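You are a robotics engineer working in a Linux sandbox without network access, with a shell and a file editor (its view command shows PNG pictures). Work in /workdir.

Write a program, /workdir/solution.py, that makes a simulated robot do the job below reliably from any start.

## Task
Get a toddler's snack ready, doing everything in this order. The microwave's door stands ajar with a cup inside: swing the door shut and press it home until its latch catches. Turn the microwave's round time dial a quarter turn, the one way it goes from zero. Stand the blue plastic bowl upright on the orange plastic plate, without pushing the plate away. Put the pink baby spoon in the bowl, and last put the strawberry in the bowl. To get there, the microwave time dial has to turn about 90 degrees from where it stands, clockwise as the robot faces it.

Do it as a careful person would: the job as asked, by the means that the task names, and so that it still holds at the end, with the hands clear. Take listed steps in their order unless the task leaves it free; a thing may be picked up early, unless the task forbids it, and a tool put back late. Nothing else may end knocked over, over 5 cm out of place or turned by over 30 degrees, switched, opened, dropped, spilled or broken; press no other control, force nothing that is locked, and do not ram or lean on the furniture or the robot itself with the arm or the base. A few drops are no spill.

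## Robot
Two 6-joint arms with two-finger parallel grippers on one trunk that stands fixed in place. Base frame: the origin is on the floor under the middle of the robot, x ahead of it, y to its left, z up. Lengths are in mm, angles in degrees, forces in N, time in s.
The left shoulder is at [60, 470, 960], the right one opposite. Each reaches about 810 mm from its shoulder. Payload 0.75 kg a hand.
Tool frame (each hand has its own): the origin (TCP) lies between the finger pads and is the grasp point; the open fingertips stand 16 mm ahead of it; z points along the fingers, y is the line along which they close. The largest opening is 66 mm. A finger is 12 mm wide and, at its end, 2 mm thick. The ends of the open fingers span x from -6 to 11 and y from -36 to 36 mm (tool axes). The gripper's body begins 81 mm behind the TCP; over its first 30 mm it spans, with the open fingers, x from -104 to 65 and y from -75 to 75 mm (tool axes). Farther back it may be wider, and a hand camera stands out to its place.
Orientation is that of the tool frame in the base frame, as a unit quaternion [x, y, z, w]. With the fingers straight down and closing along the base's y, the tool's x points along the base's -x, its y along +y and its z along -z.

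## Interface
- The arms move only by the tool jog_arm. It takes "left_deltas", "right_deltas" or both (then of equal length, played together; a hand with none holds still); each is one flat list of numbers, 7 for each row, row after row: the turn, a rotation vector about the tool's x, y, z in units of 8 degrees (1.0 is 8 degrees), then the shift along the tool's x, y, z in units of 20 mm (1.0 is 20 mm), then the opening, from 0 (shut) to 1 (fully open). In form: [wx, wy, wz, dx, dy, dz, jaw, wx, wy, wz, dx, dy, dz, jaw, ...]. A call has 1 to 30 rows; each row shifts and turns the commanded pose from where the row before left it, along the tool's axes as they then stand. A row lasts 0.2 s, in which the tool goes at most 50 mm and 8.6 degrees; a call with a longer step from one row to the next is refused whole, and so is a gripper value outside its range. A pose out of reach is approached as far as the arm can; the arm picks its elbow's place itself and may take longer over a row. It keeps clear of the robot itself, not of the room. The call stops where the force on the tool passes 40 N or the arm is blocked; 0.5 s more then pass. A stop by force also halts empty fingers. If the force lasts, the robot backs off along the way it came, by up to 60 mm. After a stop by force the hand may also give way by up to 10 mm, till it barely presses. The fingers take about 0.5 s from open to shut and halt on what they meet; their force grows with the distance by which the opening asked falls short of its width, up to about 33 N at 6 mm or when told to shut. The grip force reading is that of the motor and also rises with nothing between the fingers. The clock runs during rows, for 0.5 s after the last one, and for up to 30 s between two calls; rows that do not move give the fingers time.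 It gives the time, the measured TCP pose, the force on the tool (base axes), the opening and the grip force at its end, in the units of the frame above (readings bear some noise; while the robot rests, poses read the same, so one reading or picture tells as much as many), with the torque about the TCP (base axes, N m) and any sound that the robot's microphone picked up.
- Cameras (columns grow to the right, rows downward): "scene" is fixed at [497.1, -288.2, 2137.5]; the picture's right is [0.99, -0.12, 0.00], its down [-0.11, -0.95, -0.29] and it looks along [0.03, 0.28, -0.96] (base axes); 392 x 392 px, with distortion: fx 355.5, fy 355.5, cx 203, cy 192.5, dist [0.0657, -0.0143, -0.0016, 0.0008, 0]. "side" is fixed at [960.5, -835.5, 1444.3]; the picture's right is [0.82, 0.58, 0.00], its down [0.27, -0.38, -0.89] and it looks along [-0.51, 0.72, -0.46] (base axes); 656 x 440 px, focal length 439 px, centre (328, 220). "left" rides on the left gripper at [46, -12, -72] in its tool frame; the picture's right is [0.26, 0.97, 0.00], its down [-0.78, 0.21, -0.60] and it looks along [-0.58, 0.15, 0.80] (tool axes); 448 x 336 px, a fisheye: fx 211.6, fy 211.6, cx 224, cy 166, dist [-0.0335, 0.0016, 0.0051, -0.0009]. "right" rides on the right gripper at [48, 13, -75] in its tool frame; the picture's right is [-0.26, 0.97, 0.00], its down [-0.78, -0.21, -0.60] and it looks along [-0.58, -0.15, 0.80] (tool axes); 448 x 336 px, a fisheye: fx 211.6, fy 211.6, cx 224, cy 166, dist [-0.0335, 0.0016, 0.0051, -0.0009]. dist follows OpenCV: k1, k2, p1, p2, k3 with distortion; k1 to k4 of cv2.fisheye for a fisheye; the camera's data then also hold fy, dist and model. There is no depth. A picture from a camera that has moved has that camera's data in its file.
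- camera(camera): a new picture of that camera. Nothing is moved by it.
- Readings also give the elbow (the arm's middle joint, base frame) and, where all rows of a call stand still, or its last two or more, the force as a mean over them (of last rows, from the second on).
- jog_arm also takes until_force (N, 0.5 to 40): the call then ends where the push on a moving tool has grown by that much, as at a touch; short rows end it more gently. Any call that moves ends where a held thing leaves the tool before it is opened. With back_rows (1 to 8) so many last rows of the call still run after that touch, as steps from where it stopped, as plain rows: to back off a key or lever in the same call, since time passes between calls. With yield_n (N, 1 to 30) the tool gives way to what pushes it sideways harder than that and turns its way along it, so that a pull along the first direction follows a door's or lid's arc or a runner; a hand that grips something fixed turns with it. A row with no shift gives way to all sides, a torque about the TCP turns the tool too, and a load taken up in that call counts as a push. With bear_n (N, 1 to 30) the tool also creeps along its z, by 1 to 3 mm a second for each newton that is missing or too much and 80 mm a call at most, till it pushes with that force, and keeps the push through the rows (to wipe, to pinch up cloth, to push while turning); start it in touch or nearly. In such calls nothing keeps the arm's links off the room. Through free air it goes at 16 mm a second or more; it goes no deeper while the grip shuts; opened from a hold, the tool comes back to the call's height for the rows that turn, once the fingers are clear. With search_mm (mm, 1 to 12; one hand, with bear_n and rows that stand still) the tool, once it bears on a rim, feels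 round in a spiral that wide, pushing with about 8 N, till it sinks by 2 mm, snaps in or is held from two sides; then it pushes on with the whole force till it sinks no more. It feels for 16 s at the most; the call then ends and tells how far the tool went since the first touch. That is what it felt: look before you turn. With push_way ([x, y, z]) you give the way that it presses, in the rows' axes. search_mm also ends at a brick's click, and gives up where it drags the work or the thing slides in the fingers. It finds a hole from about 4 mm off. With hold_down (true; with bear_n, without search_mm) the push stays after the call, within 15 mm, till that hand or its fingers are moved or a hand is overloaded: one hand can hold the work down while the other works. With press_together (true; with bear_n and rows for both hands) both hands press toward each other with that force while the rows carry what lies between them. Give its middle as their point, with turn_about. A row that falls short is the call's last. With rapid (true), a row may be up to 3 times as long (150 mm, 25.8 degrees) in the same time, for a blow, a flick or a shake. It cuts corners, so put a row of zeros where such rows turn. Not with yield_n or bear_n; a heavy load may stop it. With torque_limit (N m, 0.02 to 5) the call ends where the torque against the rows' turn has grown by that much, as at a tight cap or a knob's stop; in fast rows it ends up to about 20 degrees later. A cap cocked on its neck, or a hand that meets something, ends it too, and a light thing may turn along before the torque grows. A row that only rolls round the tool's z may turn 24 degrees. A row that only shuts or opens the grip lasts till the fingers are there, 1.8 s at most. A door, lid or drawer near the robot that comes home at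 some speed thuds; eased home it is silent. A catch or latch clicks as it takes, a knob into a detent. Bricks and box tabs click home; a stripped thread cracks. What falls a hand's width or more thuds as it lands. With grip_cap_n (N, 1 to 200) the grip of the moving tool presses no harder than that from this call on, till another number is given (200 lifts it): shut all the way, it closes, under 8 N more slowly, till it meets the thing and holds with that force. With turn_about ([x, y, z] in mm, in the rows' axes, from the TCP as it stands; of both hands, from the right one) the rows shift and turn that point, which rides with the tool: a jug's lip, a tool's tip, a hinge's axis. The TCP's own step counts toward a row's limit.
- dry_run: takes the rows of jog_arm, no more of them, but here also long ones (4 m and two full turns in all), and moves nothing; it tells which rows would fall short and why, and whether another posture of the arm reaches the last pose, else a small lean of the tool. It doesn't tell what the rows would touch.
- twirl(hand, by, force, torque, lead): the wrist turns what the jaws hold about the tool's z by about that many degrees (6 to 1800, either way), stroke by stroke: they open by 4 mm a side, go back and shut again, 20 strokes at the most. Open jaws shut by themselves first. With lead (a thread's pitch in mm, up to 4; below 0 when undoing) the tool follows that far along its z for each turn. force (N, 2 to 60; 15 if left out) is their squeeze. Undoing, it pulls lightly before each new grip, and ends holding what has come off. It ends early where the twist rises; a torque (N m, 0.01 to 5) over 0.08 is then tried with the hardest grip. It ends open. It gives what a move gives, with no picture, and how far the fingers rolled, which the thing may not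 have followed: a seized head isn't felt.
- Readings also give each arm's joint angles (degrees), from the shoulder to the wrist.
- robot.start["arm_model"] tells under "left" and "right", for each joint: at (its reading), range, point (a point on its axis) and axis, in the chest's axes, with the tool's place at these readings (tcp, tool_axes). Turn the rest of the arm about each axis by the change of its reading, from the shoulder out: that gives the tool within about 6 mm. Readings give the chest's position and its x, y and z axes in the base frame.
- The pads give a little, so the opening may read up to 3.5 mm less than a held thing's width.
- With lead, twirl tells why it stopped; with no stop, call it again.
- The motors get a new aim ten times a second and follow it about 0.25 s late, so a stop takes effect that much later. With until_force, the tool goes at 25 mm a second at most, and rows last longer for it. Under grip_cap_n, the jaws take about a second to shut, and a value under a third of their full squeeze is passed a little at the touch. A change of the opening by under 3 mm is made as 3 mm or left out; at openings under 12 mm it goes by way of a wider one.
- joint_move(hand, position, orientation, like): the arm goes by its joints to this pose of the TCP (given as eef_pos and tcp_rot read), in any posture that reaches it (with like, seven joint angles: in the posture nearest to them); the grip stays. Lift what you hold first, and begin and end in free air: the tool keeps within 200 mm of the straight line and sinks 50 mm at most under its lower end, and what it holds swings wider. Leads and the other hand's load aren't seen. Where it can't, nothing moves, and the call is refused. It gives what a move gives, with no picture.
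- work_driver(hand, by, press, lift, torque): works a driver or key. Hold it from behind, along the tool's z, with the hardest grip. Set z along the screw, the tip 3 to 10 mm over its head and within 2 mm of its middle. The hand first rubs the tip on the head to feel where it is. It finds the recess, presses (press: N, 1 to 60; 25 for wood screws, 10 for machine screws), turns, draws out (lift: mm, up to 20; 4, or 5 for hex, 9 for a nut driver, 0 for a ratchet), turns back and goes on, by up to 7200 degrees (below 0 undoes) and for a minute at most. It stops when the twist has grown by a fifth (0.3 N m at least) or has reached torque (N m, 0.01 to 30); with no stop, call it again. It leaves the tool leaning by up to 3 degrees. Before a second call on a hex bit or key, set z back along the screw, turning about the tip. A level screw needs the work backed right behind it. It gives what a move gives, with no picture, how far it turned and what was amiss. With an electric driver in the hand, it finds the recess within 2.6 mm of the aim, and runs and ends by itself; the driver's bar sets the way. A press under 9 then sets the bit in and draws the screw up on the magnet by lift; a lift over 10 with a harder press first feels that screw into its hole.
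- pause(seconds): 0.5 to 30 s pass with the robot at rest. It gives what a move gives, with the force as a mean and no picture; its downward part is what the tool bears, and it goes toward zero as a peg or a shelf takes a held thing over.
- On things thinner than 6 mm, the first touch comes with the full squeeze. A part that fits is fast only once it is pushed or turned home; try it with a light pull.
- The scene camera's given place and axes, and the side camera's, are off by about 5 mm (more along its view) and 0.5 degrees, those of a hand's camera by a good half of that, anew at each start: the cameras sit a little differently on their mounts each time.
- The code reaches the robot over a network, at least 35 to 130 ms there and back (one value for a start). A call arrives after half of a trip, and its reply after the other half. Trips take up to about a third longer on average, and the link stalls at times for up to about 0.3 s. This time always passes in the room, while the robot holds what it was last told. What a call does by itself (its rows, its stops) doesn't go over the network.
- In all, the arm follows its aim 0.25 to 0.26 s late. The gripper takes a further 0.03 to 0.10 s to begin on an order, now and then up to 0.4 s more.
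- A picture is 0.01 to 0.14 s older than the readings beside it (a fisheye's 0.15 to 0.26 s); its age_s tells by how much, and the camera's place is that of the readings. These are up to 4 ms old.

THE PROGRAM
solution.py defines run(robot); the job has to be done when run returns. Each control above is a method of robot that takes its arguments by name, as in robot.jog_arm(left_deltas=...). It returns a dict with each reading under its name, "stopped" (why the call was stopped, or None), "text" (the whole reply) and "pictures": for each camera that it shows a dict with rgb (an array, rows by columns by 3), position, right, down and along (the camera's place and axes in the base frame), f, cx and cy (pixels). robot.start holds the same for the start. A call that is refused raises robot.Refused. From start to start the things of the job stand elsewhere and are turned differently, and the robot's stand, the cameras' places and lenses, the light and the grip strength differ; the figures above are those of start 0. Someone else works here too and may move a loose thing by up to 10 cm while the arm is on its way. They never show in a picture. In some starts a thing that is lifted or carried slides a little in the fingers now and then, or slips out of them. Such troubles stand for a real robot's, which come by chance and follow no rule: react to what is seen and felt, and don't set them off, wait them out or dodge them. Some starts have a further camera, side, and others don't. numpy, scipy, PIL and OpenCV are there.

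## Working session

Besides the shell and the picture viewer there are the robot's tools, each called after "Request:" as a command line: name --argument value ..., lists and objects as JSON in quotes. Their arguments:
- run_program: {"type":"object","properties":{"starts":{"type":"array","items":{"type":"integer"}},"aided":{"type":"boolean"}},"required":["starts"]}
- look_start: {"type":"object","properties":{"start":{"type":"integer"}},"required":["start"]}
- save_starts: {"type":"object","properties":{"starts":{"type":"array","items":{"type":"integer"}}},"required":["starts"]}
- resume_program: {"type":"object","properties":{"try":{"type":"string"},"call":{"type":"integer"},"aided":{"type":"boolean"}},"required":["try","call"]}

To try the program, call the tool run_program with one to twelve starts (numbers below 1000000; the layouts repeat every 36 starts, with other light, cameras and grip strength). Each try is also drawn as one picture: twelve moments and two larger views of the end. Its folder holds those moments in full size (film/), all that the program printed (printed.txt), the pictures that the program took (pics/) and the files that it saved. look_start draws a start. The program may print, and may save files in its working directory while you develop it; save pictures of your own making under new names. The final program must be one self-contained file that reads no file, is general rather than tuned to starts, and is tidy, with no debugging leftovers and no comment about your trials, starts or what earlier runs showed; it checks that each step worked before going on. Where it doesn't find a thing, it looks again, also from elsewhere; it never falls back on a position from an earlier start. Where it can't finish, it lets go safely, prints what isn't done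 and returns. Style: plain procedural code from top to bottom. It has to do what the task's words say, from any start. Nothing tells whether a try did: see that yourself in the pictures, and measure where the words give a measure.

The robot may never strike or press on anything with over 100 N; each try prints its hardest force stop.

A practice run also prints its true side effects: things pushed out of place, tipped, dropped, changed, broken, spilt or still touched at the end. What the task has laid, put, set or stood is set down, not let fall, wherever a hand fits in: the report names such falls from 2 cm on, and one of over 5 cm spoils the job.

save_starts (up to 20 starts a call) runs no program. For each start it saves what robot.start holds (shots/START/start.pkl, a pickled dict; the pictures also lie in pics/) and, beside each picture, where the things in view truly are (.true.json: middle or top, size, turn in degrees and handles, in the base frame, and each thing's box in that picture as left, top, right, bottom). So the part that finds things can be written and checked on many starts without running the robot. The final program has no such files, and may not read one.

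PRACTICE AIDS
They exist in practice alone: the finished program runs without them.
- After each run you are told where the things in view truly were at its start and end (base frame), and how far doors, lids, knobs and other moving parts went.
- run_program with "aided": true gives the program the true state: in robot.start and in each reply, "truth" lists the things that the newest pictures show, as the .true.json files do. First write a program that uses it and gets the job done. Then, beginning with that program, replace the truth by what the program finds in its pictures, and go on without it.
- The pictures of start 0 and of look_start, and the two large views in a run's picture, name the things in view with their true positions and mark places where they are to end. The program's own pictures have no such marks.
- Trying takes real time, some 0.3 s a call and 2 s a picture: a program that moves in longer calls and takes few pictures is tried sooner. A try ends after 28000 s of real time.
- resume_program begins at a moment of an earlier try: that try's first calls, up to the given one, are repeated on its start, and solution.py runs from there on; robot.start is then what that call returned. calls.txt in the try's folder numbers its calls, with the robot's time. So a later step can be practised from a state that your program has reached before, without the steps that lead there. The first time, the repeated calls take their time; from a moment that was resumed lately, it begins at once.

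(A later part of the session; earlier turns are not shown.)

```bash
cd /workdir; cat > tab.py <<'E'
import pickle,json,glob,os
import numpy as np
for n in sorted(int(x) for x in os.listdir('shots')):
    if not os.path.exists(f'shots/{n}/start.pkl'): continue
    s=pickle.load(open(f'shots/{n}/start.pkl','rb'))
    T={}
    for f in glob.glob(f'shots/{n}/pics/*.true.json'):
        for t in json.load(open(f))['things']:
            if 'centre' in t: T[t['name']]=t
    print('==',n,list(s['pictures']),'L',s['left_eef_pos'],'R',s['right_eef_pos'],'chest',s['chest position'],'scene',s['pictures']['scene']['position'],s['pictures']['scene']['rgb'].shape,s['pictures']['scene']['f'])
    for k,t in T.items():
        print('   ',k,{a:b for a,b in t.items() if a not in('name','box','moves')})
E
python3 tab.py | head -150
```

```text
== 0 ['scene', 'right', 'left', 'side'] L [226.4, 683.4, 1166.6] R [300.5, -469.8, 1158.6] chest [-0.1, -0.1, 960.0] scene [ 497.1 -288.2 2137.5] (392, 392, 3) 355.5
    microwave door {'centre': [667.0, 506.0, 1067.0], 'handles': [[550.0, 402.0, 1067.0]], 'axis': [0.0, 0.0, -1.0], 'pivot': [759.0, 681.0, 927.0], 'now': 30.0, 'shut_open': [0.0, 88.0]}
    microwave time dial {'centre': [748.0, 250.0, 1033.0], 'handles': [[742.0, 250.0, 1033.0]], 'axis': [1.0, 0.0, 0.0], 'pivot': [756.0, 250.0, 1033.0], 'now': 0.0, 'shut_open': [0.0, 240.0]}
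    plastic bowl {'centre': [732.0, -220.0, 938.0], 'size': [120.0, 114.0, 46.0], 'yaw': 7.0, 'tilt': 0, 'foot_top_z': [915.0, 961.0]}
    plastic plate {'centre': [623.0, 79.0, 926.0], 'size': [180.0, 171.0, 22.0], 'yaw': -69.0, 'tilt': 0, 'foot_top_z': [915.0, 937.0]}
    baby spoon {'centre': [662.0, -410.0, 919.0], 'size': [28.0, 140.0, 8.0], 'yaw': 64.0, 'tilt': 0, 'foot_top_z': [915.0, 923.0]}
    strawberry {'centre': [590.0, 230.0, 931.0], 'size': [30.0, 30.0, 33.0], 'yaw': -90.0, 'tilt': 0, 'foot_top_z': [915.0, 948.0]}
    corner cupboard middle door {'centre': [547.0, 929.0, 1112.0], 'handles': [[517.0, 730.0, 1100.0]], 'axis': [0.0, 0.0, -1.0], 'pivot': [538.0, 1171.0, 885.0], 'now': 0.0, 'shut_open': [0.0, 100.0]}
== 1 ['scene', 'right', 'left', 'side'] L [248.2, 663.9, 1163.4] R [266.3, -114.6, 1172.6] chest [-0.1, 0.1, 959.9] scene [ 589.8 -233.9 2088.9] (392, 392, 3) 376.4
    microwave door {'centre': [668.0, 406.0, 1067.0], 'handles': [[550.0, 302.0, 1067.0]], 'axis': [0.0, 0.0, -1.0], 'pivot': [759.0, 581.0, 927.0], 'now': 30.0, 'shut_open': [0.0, 88.0]}
    microwave time dial {'centre': [748.0, 149.0, 1033.0], 'handles': [[742.0, 149.0, 1033.0]], 'axis': [1.0, 0.0, 0.0], 'pivot': [756.0, 149.0, 1033.0], 'now': 0.0, 'shut_open': [0.0, 240.0]}
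    plastic bowl {'centre': [711.0, -254.0, 938.0], 'size': [120.0, 114.0, 46.0], 'yaw': 0.0, 'tilt': 0, 'foot_top_z': [915.0, 961.0]}
    plastic plate {'centre': [606.0, -62.0, 926.0], 'size': [180.0, 171.0, 22.0], 'yaw': -2.0, 'tilt': 0, 'foot_top_z': [915.0, 937.0]}
    baby spoon {'centre': [590.0, -328.0, 919.0], 'size': [28.0, 140.0, 8.0], 'yaw': 10.0, 'tilt': 0, 'foot_top_z': [915.0, 923.0]}
    strawberry {'centre': [590.0, 130.0, 931.0], 'size': [30.0, 30.0, 33.0], 'yaw': -90.0, 'tilt': 0, 'foot_top_z': [915.0, 948.0]}
    corner cupboard middle door {'centre': [547.0, 829.0, 1112.0], 'handles': [[517.0, 630.0, 1100.0]], 'axis': [0.0, 0.0, -1.0], 'pivot': [538.0, 1071.0, 885.0], 'now': 0.0, 'shut_open': [0.0, 100.0]}
== 2 ['scene', 'right', 'left', 'side'] L [215.5, 690.1, 1167.6] R [300.4, -470.0, 1158.9] chest [0.1, 0.1, 960.1] scene [ 568.7 -118.4 2182.1] (392, 392, 3) 410.4
    microwave door {'centre': [667.0, 506.0, 1067.0], 'handles': [[550.0, 402.0, 1067.0]], 'axis': [0.0, 0.0, -1.0], 'pivot': [759.0, 681.0, 927.0], 'now': 30.0, 'shut_open': [0.0, 88.0]}
    microwave time dial {'centre': [748.0, 250.0, 1033.0], 'handles': [[742.0, 250.0, 1033.0]], 'axis': [1.0, 0.0, 0.0], 'pivot': [756.0, 250.0, 1033.0], 'now': 0.0, 'shut_open': [0.0, 240.0]}
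    plastic bowl {'centre': [682.0, -135.0, 938.0], 'size': [120.0, 114.0, 46.0], 'yaw': -75.0, 'tilt': 0, 'foot_top_z': [915.0, 961.0]}
    plastic plate {'centre': [607.0, 92.0, 926.0], 'size': [180.0, 171.0, 22.0], 'yaw': 169.0, 'tilt': 0, 'foot_top_z': [915.0, 937.0]}
    baby spoon {'centre': [607.0, -304.0, 919.0], 'size': [28.0, 140.0, 8.0], 'yaw': 149.0, 'tilt': 0, 'foot_top_z': [915.0, 923.0]}
    strawberry {'centre': [590.0, 230.0, 931.0], 'size': [30.0, 30.0, 33.0], 'yaw': -90.0, 'tilt': 0, 'foot_top_z': [915.0, 948.0]}
    corner cupboard middle door {'centre': [547.0, 929.0, 1112.0], 'handles': [[517.0, 730.0, 1100.0]], 'axis': [0.0, 0.0, -1.0], 'pivot': [538.0, 1171.0, 885.0], 'now': 0.0, 'shut_open': [0.0, 100.0]}
== 3 ['scene', 'right', 'left', 'side'] L [230.4, 679.2, 1165.6] R [300.5, -470.2, 1158.6] chest [-0.0, 0.0, 960.0] scene [ 283.   156.6 2191.8] (392, 392, 3) 498.5
    microwave door {'centre': [617.0, 456.0, 1067.0], 'handles': [[500.0, 352.0, 1067.0]], 'axis': [0.0, 0.0, -1.0], 'pivot': [709.0, 631.0, 927.0], 'now': 30.0, 'shut_open': [0.0, 88.0]}
    microwave time dial {'centre': [698.0, 200.0, 1033.0], 'handles': [[692.0, 200.0, 1033.0]], 'axis': [1.0, 0.0, 0.0], 'pivot': [706.0, 200.0, 1033.0], 'now': 0.0, 'shut_open': [0.0, 240.0]}
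    plastic bowl {'centre': [546.0, -168.0, 938.0], 'size': [120.0, 114.0, 46.0], 'yaw': 17.0, 'tilt': 0, 'foot_top_z': [915.0, 961.0]}
    plastic plate {'centre': [558.0, 19.0, 926.0], 'size': [180.0, 171.0, 22.0], 'yaw': 89.0, 'tilt': 0, 'foot_top_z': [915.0, 937.0]}
    baby spoon {'centre': [703.0, -392.0, 919.0], 'size': [28.0, 140.0, 8.0], 'yaw': -38.0, 'tilt': 0, 'foot_top_z': [915.0, 923.0]}
    strawberry {'centre': [540.0, 180.0, 931.0], 'size': [30.0, 30.0, 33.0], 'yaw': -90.0, 'tilt': 0, 'foot_top_z': [915.0, 948.0]}
    corner cupboard middle door {'centre': [497.0, 879.0, 1112.0], 'handles': [[467.0, 680.0, 1100.0]], 'axis': [0.0, 0.0, -1.0], 'pivot': [488.0, 1121.0, 885.0], 'now': 0.0, 'shut_open': [0.0, 100.0]}
== 4 ['scene', 'right', 'left', 'side'] L [222.7, 684.5, 1164.6] R [300.3, -469.8, 1158.7] chest [-0.0, -0.1, 959.9] scene [ 127.3  145.  2150.5] (392, 392, 3) 402.7
    microwave door {'centre': [667.0, 506.0, 1067.0], 'handles': [[550.0, 402.0, 1067.0]], 'axis': [0.0, 0.0, -1.0], 'pivot': [759.0, 681.0, 927.0], 'now': 30.0, 'shut_open': [0.0, 88.0]}
    microwave time dial {'centre': [748.0, 250.0, 1033.0], 'handles': [[742.0, 250.0, 1033.0]], 'axis': [1.0, 0.0, 0.0], 'pivot': [756.0, 250.0, 1033.0], 'now': 0.0, 'shut_open': [0.0, 240.0]}
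    plastic bowl {'centre': [555.0, -230.0, 938.0], 'size': [120.0, 114.0, 46.0], 'yaw': -86.0, 'tilt': 0, 'foot_top_z': [915.0, 961.0]}
    plastic plate {'centre': [607.0, 72.0, 926.0], 'size': [180.0, 171.0, 22.0], 'yaw': 151.0, 'tilt': 0, 'foot_top_z': [915.0, 937.0]}
    baby spoon {'centre': [532.0, -384.0, 919.0], 'size': [28.0, 140.0, 8.0], 'yaw': -14.0, 'tilt': 0, 'foot_top_z': [915.0, 923.0]}
    strawberry {'centre': [590.0, 230.0, 931.0], 'size': [30.0, 30.0, 33.0], 'yaw': -90.0, 'tilt': 0, 'foot_top_z': [915.0, 948.0]}
    corner cupboard middle door {'centre': [547.0, 929.0, 1112.0], 'handles': [[517.0, 730.0, 1100.0]], 'axis': [0.0, 0.0, -1.0], 'pivot': [538.0, 1171.0, 885.0], 'now': 0.0, 'shut_open': [0.0, 100.0]}
== 5 ['scene', 'right', 'left', 'side'] L [234.2, 676.0, 1165.8] R [300.4, -470.0, 1158.5] chest [-0.1, -0.0, 959.9] scene [ 621.4 -123.  2156.1] (392, 392, 3) 339.0
    microwave door {'centre': [617.0, 456.0, 1067.0], 'handles': [[500.0, 352.0, 1067.0]], 'axis': [0.0, 0.0, -1.0], 'pivot': [709.0, 631.0, 927.0], 'now': 30.0, 'shut_open': [0.0, 88.0]}
    microwave time dial {'centre': [698.0, 200.0, 1033.0], 'handles': [[692.0, 200.0, 1033.0]], 'axis': [1.0, 0.0, 0.0], 'pivot': [706.0, 200.0, 1033.0], 'now': 0.0, 'shut_open': [0.0, 240.0]}
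    plastic bowl {'centre': [549.0, -226.0, 938.0], 'size': [120.0, 114.0, 46.0], 'yaw': 12.0, 'tilt': 0, 'foot_top_z': [915.0, 961.0]}
    plastic plate {'centre': [568.0, 9.0, 926.0], 'size': [180.0, 171.0, 22.0], 'yaw': 30.0, 'tilt': 0, 'foot_top_z': [915.0, 937.0]}
    baby spoon {'centre': [682.0, -369.0, 919.0], 'size': [28.0, 140.0, 8.0], 'yaw': 28.0, 'tilt': 0, 'foot_top_z': [915.0, 923.0]}
    strawberry {'centre': [540.0, 180.0, 931.0], 'size': [30.0, 30.0, 33.0], 'yaw': -90.0, 'tilt': 0, 'foot_top_z': [915.0, 948.0]}
    corner cupboard middle door {'centre': [497.0, 879.0, 1112.0], 'handles': [[467.0, 680.0, 1100.0]], 'axis': [0.0, 0.0, -1.0], 'pivot': [488.0, 1121.0, 885.0], 'now': 0.0, 'shut_open': [0.0, 100.0]}
== 6 ['scene', 'right', 'left', 'side'] L [244.0, 667.0, 1165.3] R [264.8, -118.7, 1172.2] chest [0.1, 0.1, 960.0] scene [ 648.7 -175.1 2096.4] (392, 392, 3) 341.4
    microwave door {'centre': [617.0, 456.0, 1067.0], 'handles': [[500.0, 352.0, 1067.0]], 'axis': [0.0, 0.0, -1.0], 'pivot': [709.0, 631.0, 927.0], 'now': 30.0, 'shut_open': [0.0, 88.0]}
    microwave time dial {'centre': [698.0, 200.0, 1033.0], 'handles': [[692.0, 200.0, 1033.0]], 'axis': [1.0, 0.0, 0.0], 'pivot': [706.0, 200.0, 1033.0], 'now': 0.0, 'shut_open': [0.0, 240.0]}
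    plastic bowl {'centre': [661.0, -313.0, 938.0], 'size': [120.0, 114.0, 46.0], 'yaw': 82.0, 'tilt': 0, 'foot_top_z': [915.0, 961.0]}
    plastic plate {'centre': [583.0, -118.0, 926.0], 'size': [180.0, 171.0, 22.0], 'yaw': -104.0, 'tilt': 0, 'foot_top_z': [915.0, 937.0]}
    baby spoon {'centre': [527.0, -347.0, 919.0], 'size': [28.0, 140.0, 8.0], 'yaw': 36.0, 'tilt': 0, 'foot_top_z': [915.0, 923.0]}
    strawberry {'centre': [540.0, 180.0, 931.0], 'size': [30.0, 30.0, 33.0], 'yaw': -90.0, 'tilt': 0, 'foot_top_z': [915.0, 948.0]}
    corner cupboard middle door {'centre': [497.0, 879.0, 1112.0], 'handles': [[467.0, 680.0, 1100.0]], 'axis': [0.0, 0.0, -1.0], 'pivot': [488.0, 1121.0, 885.0], 'now': 0.0, 'shut_open': [0.0, 100.0]}
== 7 ['scene', 'right', 'left', 'side'] L [247.0, 664.3, 1165.2] R [268.4, -110.4, 1172.7] chest [-0.1, 0.1, 960.1] scene [ 592.3 -238.1 2131.1] (392, 392, 3) 366.1
    microwave door {'centre': [618.0, 406.0, 1067.0], 'handles': [[500.0, 302.0, 1067.0]], 'axis': [0.0, 0.0, -1.0], 'pivot': [709.0, 581.0, 927.0], 'now': 30.0, 'shut_open': [0.0, 88.0]}
    microwave time dial {'centre': [698.0, 149.0, 1033.0], 'handles': [[692.0, 149.0, 1033.0]], 'axis': [1.0, 0.0, 0.0], 'pivot': [706.0, 149.0, 1033.0], 'now': 0.0, 'shut_open': [0.0, 240.0]}
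    plastic bowl {'centre': [504.0, -231.0, 938.0], 'size': [120.0, 114.0, 46.0], 'yaw': 2.0, 'tilt': 0, 'foot_top_z': [915.0, 961.0]}
    plastic plate {'centre': [571.0, -32.0, 926.0], 'size': [180.0, 171.0, 22.0], 'yaw': 57.0, 'tilt': 0, 'foot_top_z': [915.0, 937.0]}
    baby spoon {'centre': [680.0, -397.0, 919.0], 'size': [28.0, 140.0, 8.0], 'yaw': 75.0, 'tilt': 0, 'foot_top_z': [915.0, 923.0]}
    strawberry {'centre': [540.0, 130.0, 931.0], 'size': [30.0, 30.0, 33.0], 'yaw': -90.0, 'tilt': 0, 'foot_top_z': [915.0, 948.0]}
    corner cupboard middle door {'centre': [497.0, 829.0, 1112.0], 'handles': [[467.0, 630.0, 1100.0]], 'axis': [0.0, 0.0, -1.0], 'pivot': [488.0, 1071.0, 885.0], 'now': 0.0, 'shut_open': [0.0, 100.0]}
== 8 ['scene', 'right', 'left', 'side'] L [197.6, 702.5, 1166.5] R [300.6, -470.1, 1158.5] chest [0.0, 0.1, 959.9] scene [ 555.1 -156.7 2160.3] (392, 392, 3) 368.2
    microwave door {'centre': [617.0, 556.0, 1067.0], 'handles': [[500.0, 452.0, 1067.0]], 'axis': [0.0, 0.0, -1.0], 'pivot': [709.0, 731.0, 927.0], 'now': 30.0, 'shut_open': [0.0, 88.0]}
    microwave time dial {'centre': [698.0, 300.0, 1033.0], 'handles': [[692.0, 300.0, 1033.0]], 'axis': [1.0, 0.0, 0.0], 'pivot': [706.0, 300.0, 1033.0], 'now': 0.0, 'shut_open': [0.0, 240.0]}
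    plastic bowl {'centre': [538.0, -113.0, 938.0], 'size': [120.0, 114.0, 46.0], 'yaw': -153.0, 'tilt': 0, 'foot_top_z': [915.0, 961.0]}
    plastic plate {'centre': [534.0, 68.0, 926.0], 'size': [180.0, 171.0, 22.0], 'yaw': -179.0, 'tilt': 0, 'foot_top_z': [915.0, 937.0]}
    baby spoon {'centre': [635.0, -262.0, 919.0], 'size': [28.0, 140.0, 8.0], 'yaw': 131.0, 'tilt': 0, 'foot_top_z': [915.0, 923.0]}
    strawberry {'centre': [540.0, 280.0, 931.0], 'size': [30.0, 30.0, 33.0], 'yaw': -90.0, 'tilt': 0, 'foot_top_z': [915.0, 948.0]}
    corner cupboard middle door {'centre': [497.0, 979.0, 1112.0], 'handles': [[467.0, 780.0, 1100.0]], 'axis': [0.0, 0.0, -1.0], 'pivot': [488.0, 1221.0, 885.0], 'now': 0.0, 'shut_open': [0.0, 100.0]}
== 9 ['scene', 'right', 'left', 'side'] L [196.5, 702.6, 1166.6] R [300.7, -470.0, 1158.6] chest [-0.0, -0.1, 959.8] scene [ 5.8580e+02 -8.0000e-01  2.1877e+03] (392, 392, 3) 378.8
    microwave door {'centre': [617.0, 556.0, 1067.0], 'handles': [[500.0, 452.0, 1067.0]], 'axis': [0.0, 0.0, -1.0], 'pivot': [709.0, 731.0, 927.0], 'now': 30.0, 'shut_open': [0.0, 88.0]}
    microwave time dial {'centre': [698.0, 300.0, 1033.0], 'handles': [[692.0, 300.0, 1033.0]], 'axis': [1.0, 0.0, 0.0], 'pivot': [706.0, 300.0, 1033.0], 'now': 0.0, 'shut_open': [0.0, 240.0]}
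    plastic bowl {'centre': [554.0, -83.0, 938.0], 'size': [120.0, 114.0, 46.0], 'yaw': 90.0, 'tilt': 0, 'foot_top_z': [915.0, 961.0]}
    plastic plate {'centre': [580.0, 96.0, 926.0], 'size': [180.0, 171.0, 22.0], 'yaw': -90.0, 'tilt': 0, 'foot_top_z': [915.0, 937.0]}
    baby spoon {'centre': [565.0, -323.0, 919.0], 'size': [28.0, 140.0, 8.0], 'yaw': 78.0, 'tilt': 0, 'foot_top_z': [915.0, 923.0]}
    strawberry {'centre': [540.0, 280.0, 931.0], 'size': [30.0, 30.0, 33.0], 'yaw': -90.0, 'tilt': 0, 'foot_top_z': [915.0, 948.0]}
    corner cupboard middle door {'centre': [497.0, 979.0, 1112.0], 'handles': [[467.0, 780.0, 1100.0]], 'axis': [0.0, 0.0, -1.0], 'pivot': [488.0, 1221.0, 885.0], 'now': 0.0, 'shut_open': [0.0, 100.0]}
== 10 ['scene', 'right', 'left', 'side'] L [233.5, 676.9, 1165.4] R [300.5, -470.0, 1158.7] chest [0.1, -0.0, 959.8] scene [ 692.9  -84.6 2142.9] (392, 392, 3) 333.9
    microwave door {'centre': [617.0, 456.0, 1067.0], 'handles': [[500.0, 352.0, 1067.0]], 'axis': [0.0, 0.0, -1.0], 'pivot': [709.0, 631.0, 927.0], 'now': 30.0, 'shut_open': [0.0, 88.0]}
    microwave time dial {'centre': [698.0, 200.0, 1033.0], 'handles': [[692.0, 200.0, 1033.0]], 'axis': [1.0, 0.0, 0.0], 'pivot': [706.0, 200.0, 1033.0], 'now': 0.0, 'shut_open': [0.0, 240.0]}
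    plastic bowl {'centre': [558.0, -230.0, 938.0], 'size': [120.0, 114.0, 46.0], 'yaw': 105.0, 'tilt': 0, 'foot_top_z': [915.0, 961.0]}
    plastic plate {'centre': [555.0, 29.0, 926.0], 'size': [180.0, 171.0, 22.0], 'yaw': -27.0, 'tilt': 0, 'foot_top_z': [915.0, 937.0]}
    baby spoon {'centre': [627.0, -362.0, 919.0], 'size': [28.0, 140.0, 8.0], 'yaw': -118.0, 'tilt': 0, 'foot_top_z': [915.0, 923.0]}
    strawberry {'centre': [540.0, 180.0, 931.0], 'size': [30.0, 30.0, 33.0], 'yaw': -90.0, 'tilt': 0, 'foot_top_z': [915.0, 948.0]}
    corner cupboard middle door {'centre': [497.0, 879.0, 1112.0], 'handles': [[467.0, 680.0, 1100.0]], 'axis': [0.0, 0.0, -1.0], 'pivot': [488.0, 1121.0, 885.0], 'now': 0.0, 'shut_open': [0.0, 100.0]}
== 11 ['scene', 'right', 'left', 'side'] L [195.8, 703.1, 1167.8] R [300.5, -470.3, 1158.5] chest [0.3, -0.0, 960.0] scene [ 619.  -229.6 2128.9] (392, 392, 3) 358.0
    microwave door {'centre': [617.0, 556.0, 1067.0], 'handles': [[500.0, 452.0, 1067.0]], 'axis': [0.0, 0.0, -1.0], 'pivot': [709.0, 731.0, 927.0], 'now': 30.0, 'shut_open': [0.0, 88.0]}
    microwave time dial {'centre': [698.0, 300.0, 1033.0], 'handles': [[692.0, 300.0, 1033.0]], 'axis': [1.0, 0.0, 0.0], 'pivot': [706.0, 300.0, 1033.0], 'now': 0.0, 'shut_open': [0.0, 240.0]}
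    plastic bowl {'centre': [615.0, -84.0, 938.0], 'size': [120.0, 114.0, 46.0], 'yaw': 74.0, 'tilt': 0, 'foot_top_z': [915.0, 961.0]}
    plastic plate {'centre': [596.0, 116.0, 926.0], 'size': [180.0, 171.0, 22.0], 'yaw': -9.0, 'tilt': 0, 'foot_top_z': [915.0, 937.0]}
    baby spoon {'centre': [551.0, -285.0, 919.0], 'size': [28.0, 140.0, 8.0], 'yaw': -23.0, 'tilt': 0, 'foot_top_z': [915.0, 923.0]}
    strawberry {'centre': [540.0, 280.0, 931.0], 'size': [30.0, 30.0, 33.0], 'yaw': -90.0, 'tilt': 0, 'foot_top_z': [915.0, 948.0]}
    corner cupboard middle door {'centre': [497.0, 979.0, 1112.0], 'handles': [[467.0, 780.0, 1100.0]], 'axis': [0.0, 0.0, -1.0], 'pivot': [488.0, 1221.0, 885.0], 'now': 0.0, 'shut_open': [0.0, 100.0]}
== 12 ['scene', 'right', 'left', 'side'] L [263.6, 647.3, 1165.4] R [259.9, -128.9, 1173.2] chest [0.1, -0.1, 960.0] scene [ 586.1 -192.8 2175. ] (392, 392, 3) 336.9
    microwave door {'centre': [617.0, 356.0, 1067.0], 'handles': [[500.0, 252.0, 1067.0]], 'axis': [0.0, 0.0, -1.0], 'pivot': [709.0, 531.0, 927.0], 'now': 30.0, 'shut_open': [0.0, 88.0]}
    microwave time dial {'centre': [698.0, 100.0, 1033.0], 'handles': [[692.0, 100.0, 1033.0]], 'axis': [1.0, 0.0, 0.0], 'pivot': [706.0, 100.0, 1033.0], 'now': 0.0, 'shut_open': [0.0, 240.0]}
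    plastic bowl {'centre': [556.0, -284.0, 938.0], 'size': [120.0, 114.0, 46.0], 'yaw': -70.0, 'tilt': 0, 'foot_top_z': [915.0, 961.0]}
    plastic plate {'centre': [572.0, -81.0, 926.0], 'size': [180.0, 171.0, 22.0], 'yaw': -76.0, 'tilt': 0, 'foot_top_z': [915.0, 937.0]}
    baby spoon {'centre': [627.0, -457.0, 919.0], 'size': [28.0, 140.0, 8.0], 'yaw': 129.0, 'tilt': 0, 'foot_top_z': [915.0, 923.0]}
    strawberry {'centre': [540.0, 80.0, 931.0], 'size': [30.0, 30.0, 33.0], 'yaw': -90.0, 'tilt': 0, 'foot_top_z': [915.0, 948.0]}
    corner cupboard middle door {'centre': [497.0, 779.0, 1112.0], 'handles': [[467.0, 580.0, 1100.0]], 'axis': [0.0, 0.0, -1.0], 'pivot': [488.0, 1021.0, 885.0], 'now': -0.0, 'shut_open': [0.0, 100.0]}
== 13 ['scene', 'right', 'left', 'side'] L [220.3, 687.7, 1166.5] R [300.5, -470.8, 1158.6] chest [0.2, -0.1, 960.1] scene [ 437.3 -319.7 2123.5] (392, 392, 3) 398.4
    microwave door {'centre': [667.0, 506.0, 1067.0], 'handles': [[550.0, 402.0, 1067.0]], 'axis': [0.0, 0.0, -1.0], 'pivot': [759.0, 681.0, 927.0], 'now': 30.0, 'shut_open': [0.0, 88.0]}
    microwave time dial {'centre': [748.0, 250.0, 1033.0], 'handles': [[742.0, 250.0, 1033.0]], 'axis': [1.0, 0.0, 0.0], 'pivot': [756.0, 250.0, 1033.0], 'now': 0.0, 'shut_open': [0.0, 240.0]}
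    plastic bowl {'centre': [728.0, -158.0, 938.0], 'size': [120.0, 114.0, 46.0], 'yaw': 123.0, 'tilt': 0, 'foot_top_z': [915.0, 961.0]}
    plastic plate {'centre': [590.0, 50.0, 926.0], 'size': [180.0, 171.0, 22.0], 'yaw': -80.0, 'tilt': 0, 'foot_top_z': [915.0, 937.0]}
    baby spoon {'centre': [583.0, -333.0, 919.0], 'size': [28.0, 140.0, 8.0], 'yaw': -105.0, 'tilt': 0, 'foot_top_z': [915.0, 923.0]}
    strawberry {'centre': [590.0, 230.0, 931.0], 'size': [30.0, 30.0, 33.0], 'yaw': -90.0, 'tilt': 0, 'foot_top_z': [915.0, 948.0]}
    corner cupboard middle door {'centre': [547.0, 929.0, 1112.0], 'handles': [[517.0, 730.0, 1100.0]], 'axis': [0.0, 0.0, -1.0], 'pivot': [538.0, 1171.0, 885.0], 'now': 0.0, 'shut_open': [0.0, 100.0]}
== 14 ['scene', 'right', 'left', 'side'] L [230.5, 678.6, 1164.6] R [300.8, -470.2, 1158.9] chest [0.0, -0.1, 959.9] scene [ 484.9 -270.9 2121.5] (392, 392, 3) 353.0
    microwave door {'centre': [617.0, 456.0, 1067.0], 'handles': [[500.0, 352.0, 1067.0]], 'axis': [0.0, 0.0, -1.0], 'pivot': [709.0, 631.0, 927.0], 'now': 30.0, 'shut_open': [0.0, 88.0]}
    microwave time dial {'centre': [698.0, 200.0, 1033.0], 'handles': [[692.0, 200.0, 1033.0]], 'axis': [1.0, 0.0, 0.0], 'pivot': [706.0, 200.0, 1033.0], 'now': 0.0, 'shut_open': [0.0, 240.0]}
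    plastic bowl {'centre': [561.0, -180.0, 938.0], 'size': [120.0, 114.0, 46.0], 'yaw': 85.0, 'tilt': 0, 'foot_top_z': [915.0, 961.0]}
    plastic plate {'centre': [549.0, 34.0, 926.0], 'size': [180.0, 171.0, 22.0], 'yaw': -13.0, 'tilt': 0, 'foot_top_z': [915.0, 937.0]}
    baby spoon {'centre': [619.0, -388.0, 919.0], 'size': [28.0, 140.0, 8.0], 'yaw': 143.0, 'tilt': 0, 'foot_top_z': [915.0, 923.0]}
    strawberry {'centre': [540.0, 180.0, 931.0], 'size': [30.0, 30.0, 33.0], 'yaw': -90.0, 'tilt': 0, 'foot_top_z': [915.0, 948.0]}
    corner cupboard middle door {'centre': [497.0, 879.0, 1112.0], 'handles': [[467.0, 680.0, 1100.0]], 'axis': [0.0, 0.0, -1.0], 'pivot': [488.0, 1121.0, 885.0], 'now': 0.0, 'shut_open': [0.0, 100.0]}
== 15 ['scene', 'right', 'left', 'side'] L [300.4, 469.6, 1170.5] R [286.4, -208.7, 1173.1] chest [-0.1, 0.3, 960.0] scene [  830.2 -1138.8  1999.8] (392, 392, 3) 455.4
    microwave door {'centre': [617.0, 306.0, 1067.0], 'handles': [[500.0, 202.0, 1067.0]], 'axis': [0.0, 0.0, -1.0], 'pivot': [709.0, 481.0, 927.0], 'now': 30.0, 'shut_open': [0.0, 88.0]}
    microwave time dial {'centre': [698.0, 50.0, 1033.0], 'handles': [[692.0, 50.0, 1033.0]], 'axis': [1.0, 0.0, 0.0], 'pivot': [706.0, 50.0, 1033.0], 'now': 0.0, 'shut_open': [0.0, 240.0]}
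    plastic bowl {'centre': [529.0, -432.0, 938.0], 'size': [120.0, 114.0, 46.0], 'yaw': -141.0, 'tilt': 0, 'foot_top_z': [915.0, 961.0]}
    plastic plate {'centre': [596.0, -145.0, 926.0], 'size': [180.0, 171.0, 22.0], 'yaw': 174.0, 'tilt': 0, 'foot_top_z': [915.0, 937.0]}
    baby spoon {'centre': [501.0, -606.0, 919.0], 'size': [28.0, 140.0, 8.0], 'yaw': 166.0, 'tilt': 0, 'foot_top_z': [915.0, 923.0]}
    strawberry {'centre': [540.0, 30.0, 931.0], 'size': [30.0, 30.0, 33.0], 'yaw': -90.0, 'tilt': 0, 'foot_top_z': [915.0, 948.0]}
    corner cupboard middle door {'centre': [497.0, 729.0, 1112.0], 'handles': [[467.0, 530.0, 1100.0]], 'axis': [0.0, 0.0, -1.0], 'pivot': [488.0, 971.0, 885.0], 'now': 0.0, 'shut_open': [0.0, 100.0]}
== 16 ['scene', 'right', 'left', 'side'] L [238.4, 671.8, 1164.9] R [300.8, -469.8, 1158.3] chest [-0.2, -0.1, 959.9] scene [ 519.   -87.4 2176.5] (392, 392, 3) 375.1
    microwave door {'centre': [617.0, 456.0, 1067.0], 'handles': [[500.0, 352.0, 1067.0]], 'axis': [0.0, 0.0, -1.0], 'pivot': [709.0, 631.0, 927.0], 'now': 30.0, 'shut_open': [0.0, 88.0]}
    microwave time dial {'centre': [698.0, 200.0, 1033.0], 'handles': [[692.0, 200.0, 1033.0]], 'axis': [1.0, 0.0, 0.0], 'pivot': [706.0, 200.0, 1033.0], 'now': 0.0, 'shut_open': [0.0, 240.0]}
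    plastic bowl {'centre': [646.0, -278.0, 938.0], 'size': [120.0, 114.0, 46.0], 'yaw': 23.0, 'tilt': 0, 'foot_top_z': [915.0, 961.0]}
    plastic plate {'centre': [551.0, 28.0, 926.0], 'size': [180.0, 171.0, 22.0], 'yaw': -14.0, 'tilt': 0, 'foot_top_z': [915.0, 937.0]}
    baby spoon {'centre': [672.0, -397.0, 919.0], 'size': [28.0, 140.0, 8.0], 'yaw': 83.0, 'tilt': 0, 'foot_top_z': [915.0, 923.0]}
    strawberry {'centre': [540.0, 180.0, 931.0], 'size': [30.0, 30.0, 33.0], 'yaw': -90.0, 'tilt': 0, 'foot_top_z': [915.0, 948.0]}
    corner cupboard middle door {'centre': [497.0, 879.0, 1112.0], 'handles': [[467.0, 680.0, 1100.0]], 'axis': [0.0, 0.0, -1.0], 'pivot': [488.0, 1121.0, 885.0], 'now': 0.0, 'shut_open': [0.0, 100.0]}
== 18 ['scene', 'right', 'left', 'side'] L [236.9, 673.9, 1164.7] R [270.5, -105.3, 1172.5] chest [-0.1, 0.1, 960.0] scene [  65.1   10.1 2119.6] (392, 392, 3) 402.1
    microwave door {'centre': [618.0, 456.0, 1067.0], 'handles': [[500.0, 352.0, 1067.0]], 'axis': [0.0, 0.0, -1.0], 'pivot': [709.0, 631.0, 927.0], 'now': 30.0, 'shut_open': [0.0, 88.0]}
    microwave time dial {'centre': [698.0, 199.0, 1033.0], 'handles': [[692.0, 199.0, 1033.0]], 'axis': [1.0, 0.0, 0.0], 'pivot': [706.0, 199.0, 1033.0], 'now': 0.0, 'shut_open': [0.0, 240.0]}
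    plastic bowl {'centre': [680.0, -220.0, 938.0], 'size': [120.0, 114.0, 46.0], 'yaw': 26.0, 'tilt': 0, 'foot_top_z': [915.0, 961.0]}
    plastic plate {'centre': [562.0, 11.0, 926.0], 'size': [180.0, 171.0, 22.0], 'yaw': -43.0, 'tilt': 0, 'foot_top_z': [915.0, 937.0]}
    baby spoon {'centre': [619.0, -451.0, 919.0], 'size': [28.0, 140.0, 8.0], 'yaw': -52.0, 'tilt': 0, 'foot_top_z': [915.0, 923.0]}
    strawberry {'centre': [540.0, 180.0, 931.0], 'size': [30.0, 30.0, 33.0], 'yaw': -90.0, 'tilt': 0, 'foot_top_z': [915.0, 948.0]}
    corner cupboard middle door {'centre': [497.0, 879.0, 1112.0], 'handles': [[467.0, 680.0, 1100.0]], 'axis': [0.0, 0.0, -1.0], 'pivot': [488.0, 1121.0, 885.0], 'now': 0.0, 'shut_open': [0.0, 100.0]}
== 19 ['scene', 'right', 'left', 'side'] L [280.4, 627.8, 1166.3] R [302.8, -184.2, 1173.2] chest [-0.0, 0.1, 959.9] scene [ 211.1   39.2 2191.1] (392, 392, 3) 431.4
    microwave door {'centre': [617.0, 306.0, 1067.0], 'handles': [[500.0, 202.0, 1067.0]], 'axis': [0.0, 0.0, -1.0], 'pivot': [709.0, 481.0, 927.0], 'now': 30.0, 'shut_open': [0.0, 88.0]}
    microwave time dial {'centre': [698.0, 50.0, 1033.0], 'handles': [[692.0, 50.0, 1033.0]], 'axis': [1.0, 0.0, 0.0], 'pivot': [706.0, 50.0, 1033.0], 'now': 0.0, 'shut_open': [0.0, 240.0]}
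    plastic bowl {'centre': [676.0, -357.0, 938.0], 'size': [120.0, 114.0, 46.0], 'yaw': -177.0, 'tilt': 0, 'foot_top_z': [915.0, 961.0]}
    plastic plate {'centre': [546.0, -125.0, 926.0], 'size': [180.0, 171.0, 22.0], 'yaw': 121.0, 'tilt': 0, 'foot_top_z': [915.0, 937.0]}
    baby spoon {'centre': [557.0, -559.0, 919.0], 'size': [28.0, 140.0, 8.0], 'yaw': -22.0, 'tilt': 0, 'foot_top_z': [915.0, 923.0]}Traceback (most recent call last):
  File "/workdir/tab.py", line 12, in <module>
    print('   ',k,{a:b for a,b in t.items() if a not in('name','box','moves')})
    ~~~~~^^^^^^^^^^^^^^^^^^^^^^^^^^^^^^^^^^^^^^^^^^^^^^^^^^^^^^^^^^^^^^^^^^^^^^
BrokenPipeError: [Errno 32] Broken pipe
```

```bash
cd /workdir; cat > sheet.py <<'E'
import pickle,os,cv2,sys
import numpy as np
ns=[n for n in sorted(int(x) for x in os.listdir('shots')) if os.path.exists(f'shots/{n}/start.pkl')]
for k in range(0,len(ns),12):
    ims=[]
    for n in ns[k:k+12]:
        s=pickle.load(open(f'shots/{n}/start.pkl','rb'))
        im=s['pictures']['scene']['rgb'][:,:,::-1].copy()
        im=cv2.resize(im,(480,480),interpolation=cv2.INTER_CUBIC)
        cv2.putText(im,str(n),(5,25),0,0.8,(0,255,255),2)
        ims.append(im)
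    while len(ims)<12: ims.append(ims[0]*0)
    cv2.imwrite(f'pics/sheet{k//12}.png',np.vstack([np.hstack(ims[i:i+4]) for i in (0,4,8)]))
E
python3 sheet.py
```

```text
(no output)
```

```bash
cd /workdir; cat > tab.py <<'E'
import pickle,json,glob,os
import numpy as np
for n in sorted(int(x) for x in os.listdir('shots')):
    if not os.path.exists(f'shots/{n}/start.pkl'): continue
    s=pickle.load(open(f'shots/{n}/start.pkl','rb'))
    T={}
    for f in glob.glob(f'shots/{n}/pics/*.true.json'):
        for t in json.load(open(f))['things']:
            if 'centre' in t: T[t['name']]=t
    g=lambda k:(*[int(x) for x in T[k]['centre'][:2]],int(T[k].get('yaw',0))) if k in T else None
    print(n,'side' in s['pictures'],'dial',g('microwave time dial')[:2],T['microwave door']['now'],'bowl',g('plastic bowl'),'pl',g('plastic plate'),'sp',g('baby spoon'),'st',g('strawberry')[:2],s['pictures']['scene']['position'].astype(int))
E
python3 tab.py
```

```text
0 True dial (748, 250) 30.0 bowl (732, -220, 7) pl (623, 79, -69) sp (662, -410, 64) st (590, 230) [ 497 -288 2137]
1 True dial (748, 149) 30.0 bowl (711, -254, 0) pl (606, -62, -2) sp (590, -328, 10) st (590, 130) [ 589 -233 2088]
2 True dial (748, 250) 30.0 bowl (682, -135, -75) pl (607, 92, 169) sp (607, -304, 149) st (590, 230) [ 568 -118 2182]
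3 True dial (698, 200) 30.0 bowl (546, -168, 17) pl (558, 19, 89) sp (703, -392, -38) st (540, 180) [ 283  156 2191]
4 True dial (748, 250) 30.0 bowl (555, -230, -86) pl (607, 72, 151) sp (532, -384, -14) st (590, 230) [ 127  145 2150]
5 True dial (698, 200) 30.0 bowl (549, -226, 12) pl (568, 9, 30) sp (682, -369, 28) st (540, 180) [ 621 -123 2156]
6 True dial (698, 200) 30.0 bowl (661, -313, 82) pl (583, -118, -104) sp (527, -347, 36) st (540, 180) [ 648 -175 2096]
7 True dial (698, 149) 30.0 bowl (504, -231, 2) pl (571, -32, 57) sp (680, -397, 75) st (540, 130) [ 592 -238 2131]
8 True dial (698, 300) 30.0 bowl (538, -113, -153) pl (534, 68, -179) sp (635, -262, 131) st (540, 280) [ 555 -156 2160]
9 True dial (698, 300) 30.0 bowl (554, -83, 90) pl (580, 96, -90) sp (565, -323, 78) st (540, 280) [ 585    0 2187]
10 True dial (698, 200) 30.0 bowl (558, -230, 105) pl (555, 29, -27) sp (627, -362, -118) st (540, 180) [ 692  -84 2142]
11 True dial (698, 300) 30.0 bowl (615, -84, 74) pl (596, 116, -9) sp (551, -285, -23) st (540, 280) [ 619 -229 2128]
12 True dial (698, 100) 30.0 bowl (556, -284, -70) pl (572, -81, -76) sp (627, -457, 129) st (540, 80) [ 586 -192 2175]
13 True dial (748, 250) 30.0 bowl (728, -158, 123) pl (590, 50, -80) sp (583, -333, -105) st (590, 230) [ 437 -319 2123]
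14 True dial (698, 200) 30.0 bowl (561, -180, 85) pl (549, 34, -13) sp (619, -388, 143) st (540, 180) [ 484 -270 2121]
15 True dial (698, 50) 30.0 bowl (529, -432, -141) pl (596, -145, 174) sp (501, -606, 166) st (540, 30) [  830 -1138  1999]
16 True dial (698, 200) 30.0 bowl (646, -278, 23) pl (551, 28, -14) sp (672, -397, 83) st (540, 180) [ 519  -87 2176]
18 True dial (698, 199) 30.0 bowl (680, -220, 26) pl (562, 11, -43) sp (619, -451, -52) st (540, 180) [  65   10 2119]
19 True dial (698, 50) 30.0 bowl (676, -357, -177) pl (546, -125, 121) sp (557, -559, -22) st (540, 30) [ 211   39 2191]
20 True dial (698, 49) 30.0 bowl (680, -414, 82) pl (591, -224, 86) sp (495, -400, -137) st (540, 30) [ 627 -346 2054]
21 True dial (698, 300) 30.0 bowl (570, -100, -90) pl (545, 97, -106) sp (537, -364, -101) st (540, 280) [ 487 -240 2142]
22 True dial (698, 300) 30.0 bowl (686, -141, 30) pl (609, 64, -178) sp (620, -360, -140) st (540, 280) [ 463   17 2207]
23 True dial (698, 200) 30.0 bowl (560, -179, -13) pl (570, 40, -7) sp (667, -376, -101) st (540, 180) [ 571 -113 2160]
24 True dial (698, 200) 30.0 bowl (556, -267, 85) pl (574, 31, 89) sp (582, -412, -67) st (540, 180) [ 574 -201 2133]
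25 True dial (698, 300) 30.0 bowl (585, -102, 81) pl (589, 110, 167) sp (519, -371, -159) st (540, 280) [ 661 -173 2142]
26 True dial (698, 200) 30.0 bowl (651, -223, 14) pl (524, -6, -180) sp (476, -406, -6) st (540, 180) [ 587  -39 2178]
27 True dial (698, 200) 30.0 bowl (675, -197, -5) pl (565, 27, 23) sp (606, -385, 85) st (540, 180) [ 607  -94 2168]
28 True dial (698, 200) 30.0 bowl (598, -178, 159) pl (558, 11, -175) sp (553, -351, 34) st (540, 180) [ 589 -123 2153]
29 True dial (748, 250) 30.0 bowl (653, -112, -2) pl (607, 80, -65) sp (715, -348, -178) st (590, 230) [ 576 -299 2121]
30 True dial (698, 100) 30.0 bowl (540, -266, 90) pl (594, -84, -80) sp (648, -381, 71) st (540, 80) [ 629   59 2169]
32 True dial (698, 300) 30.0 bowl (495, -78, 92) pl (563, 107, -86) sp (518, -249, 116) st (540, 280) [ 472 -250 2142]
33 True dial (698, 300) 30.0 bowl (535, -142, -110) pl (557, 101, 16) sp (564, -354, 32) st (540, 280) [ 531  -89 2178]
34 True dial (748, 250) 30.0 bowl (672, -123, -80) pl (635, 83, -6) sp (668, -328, -133) st (590, 230) [ 559 -196 2155]
35 True dial (698, 200) 30.0 bowl (594, -190, 161) pl (534, 40, -167) sp (575, -348, -59) st (540, 180) [ 149  160 2136]
```

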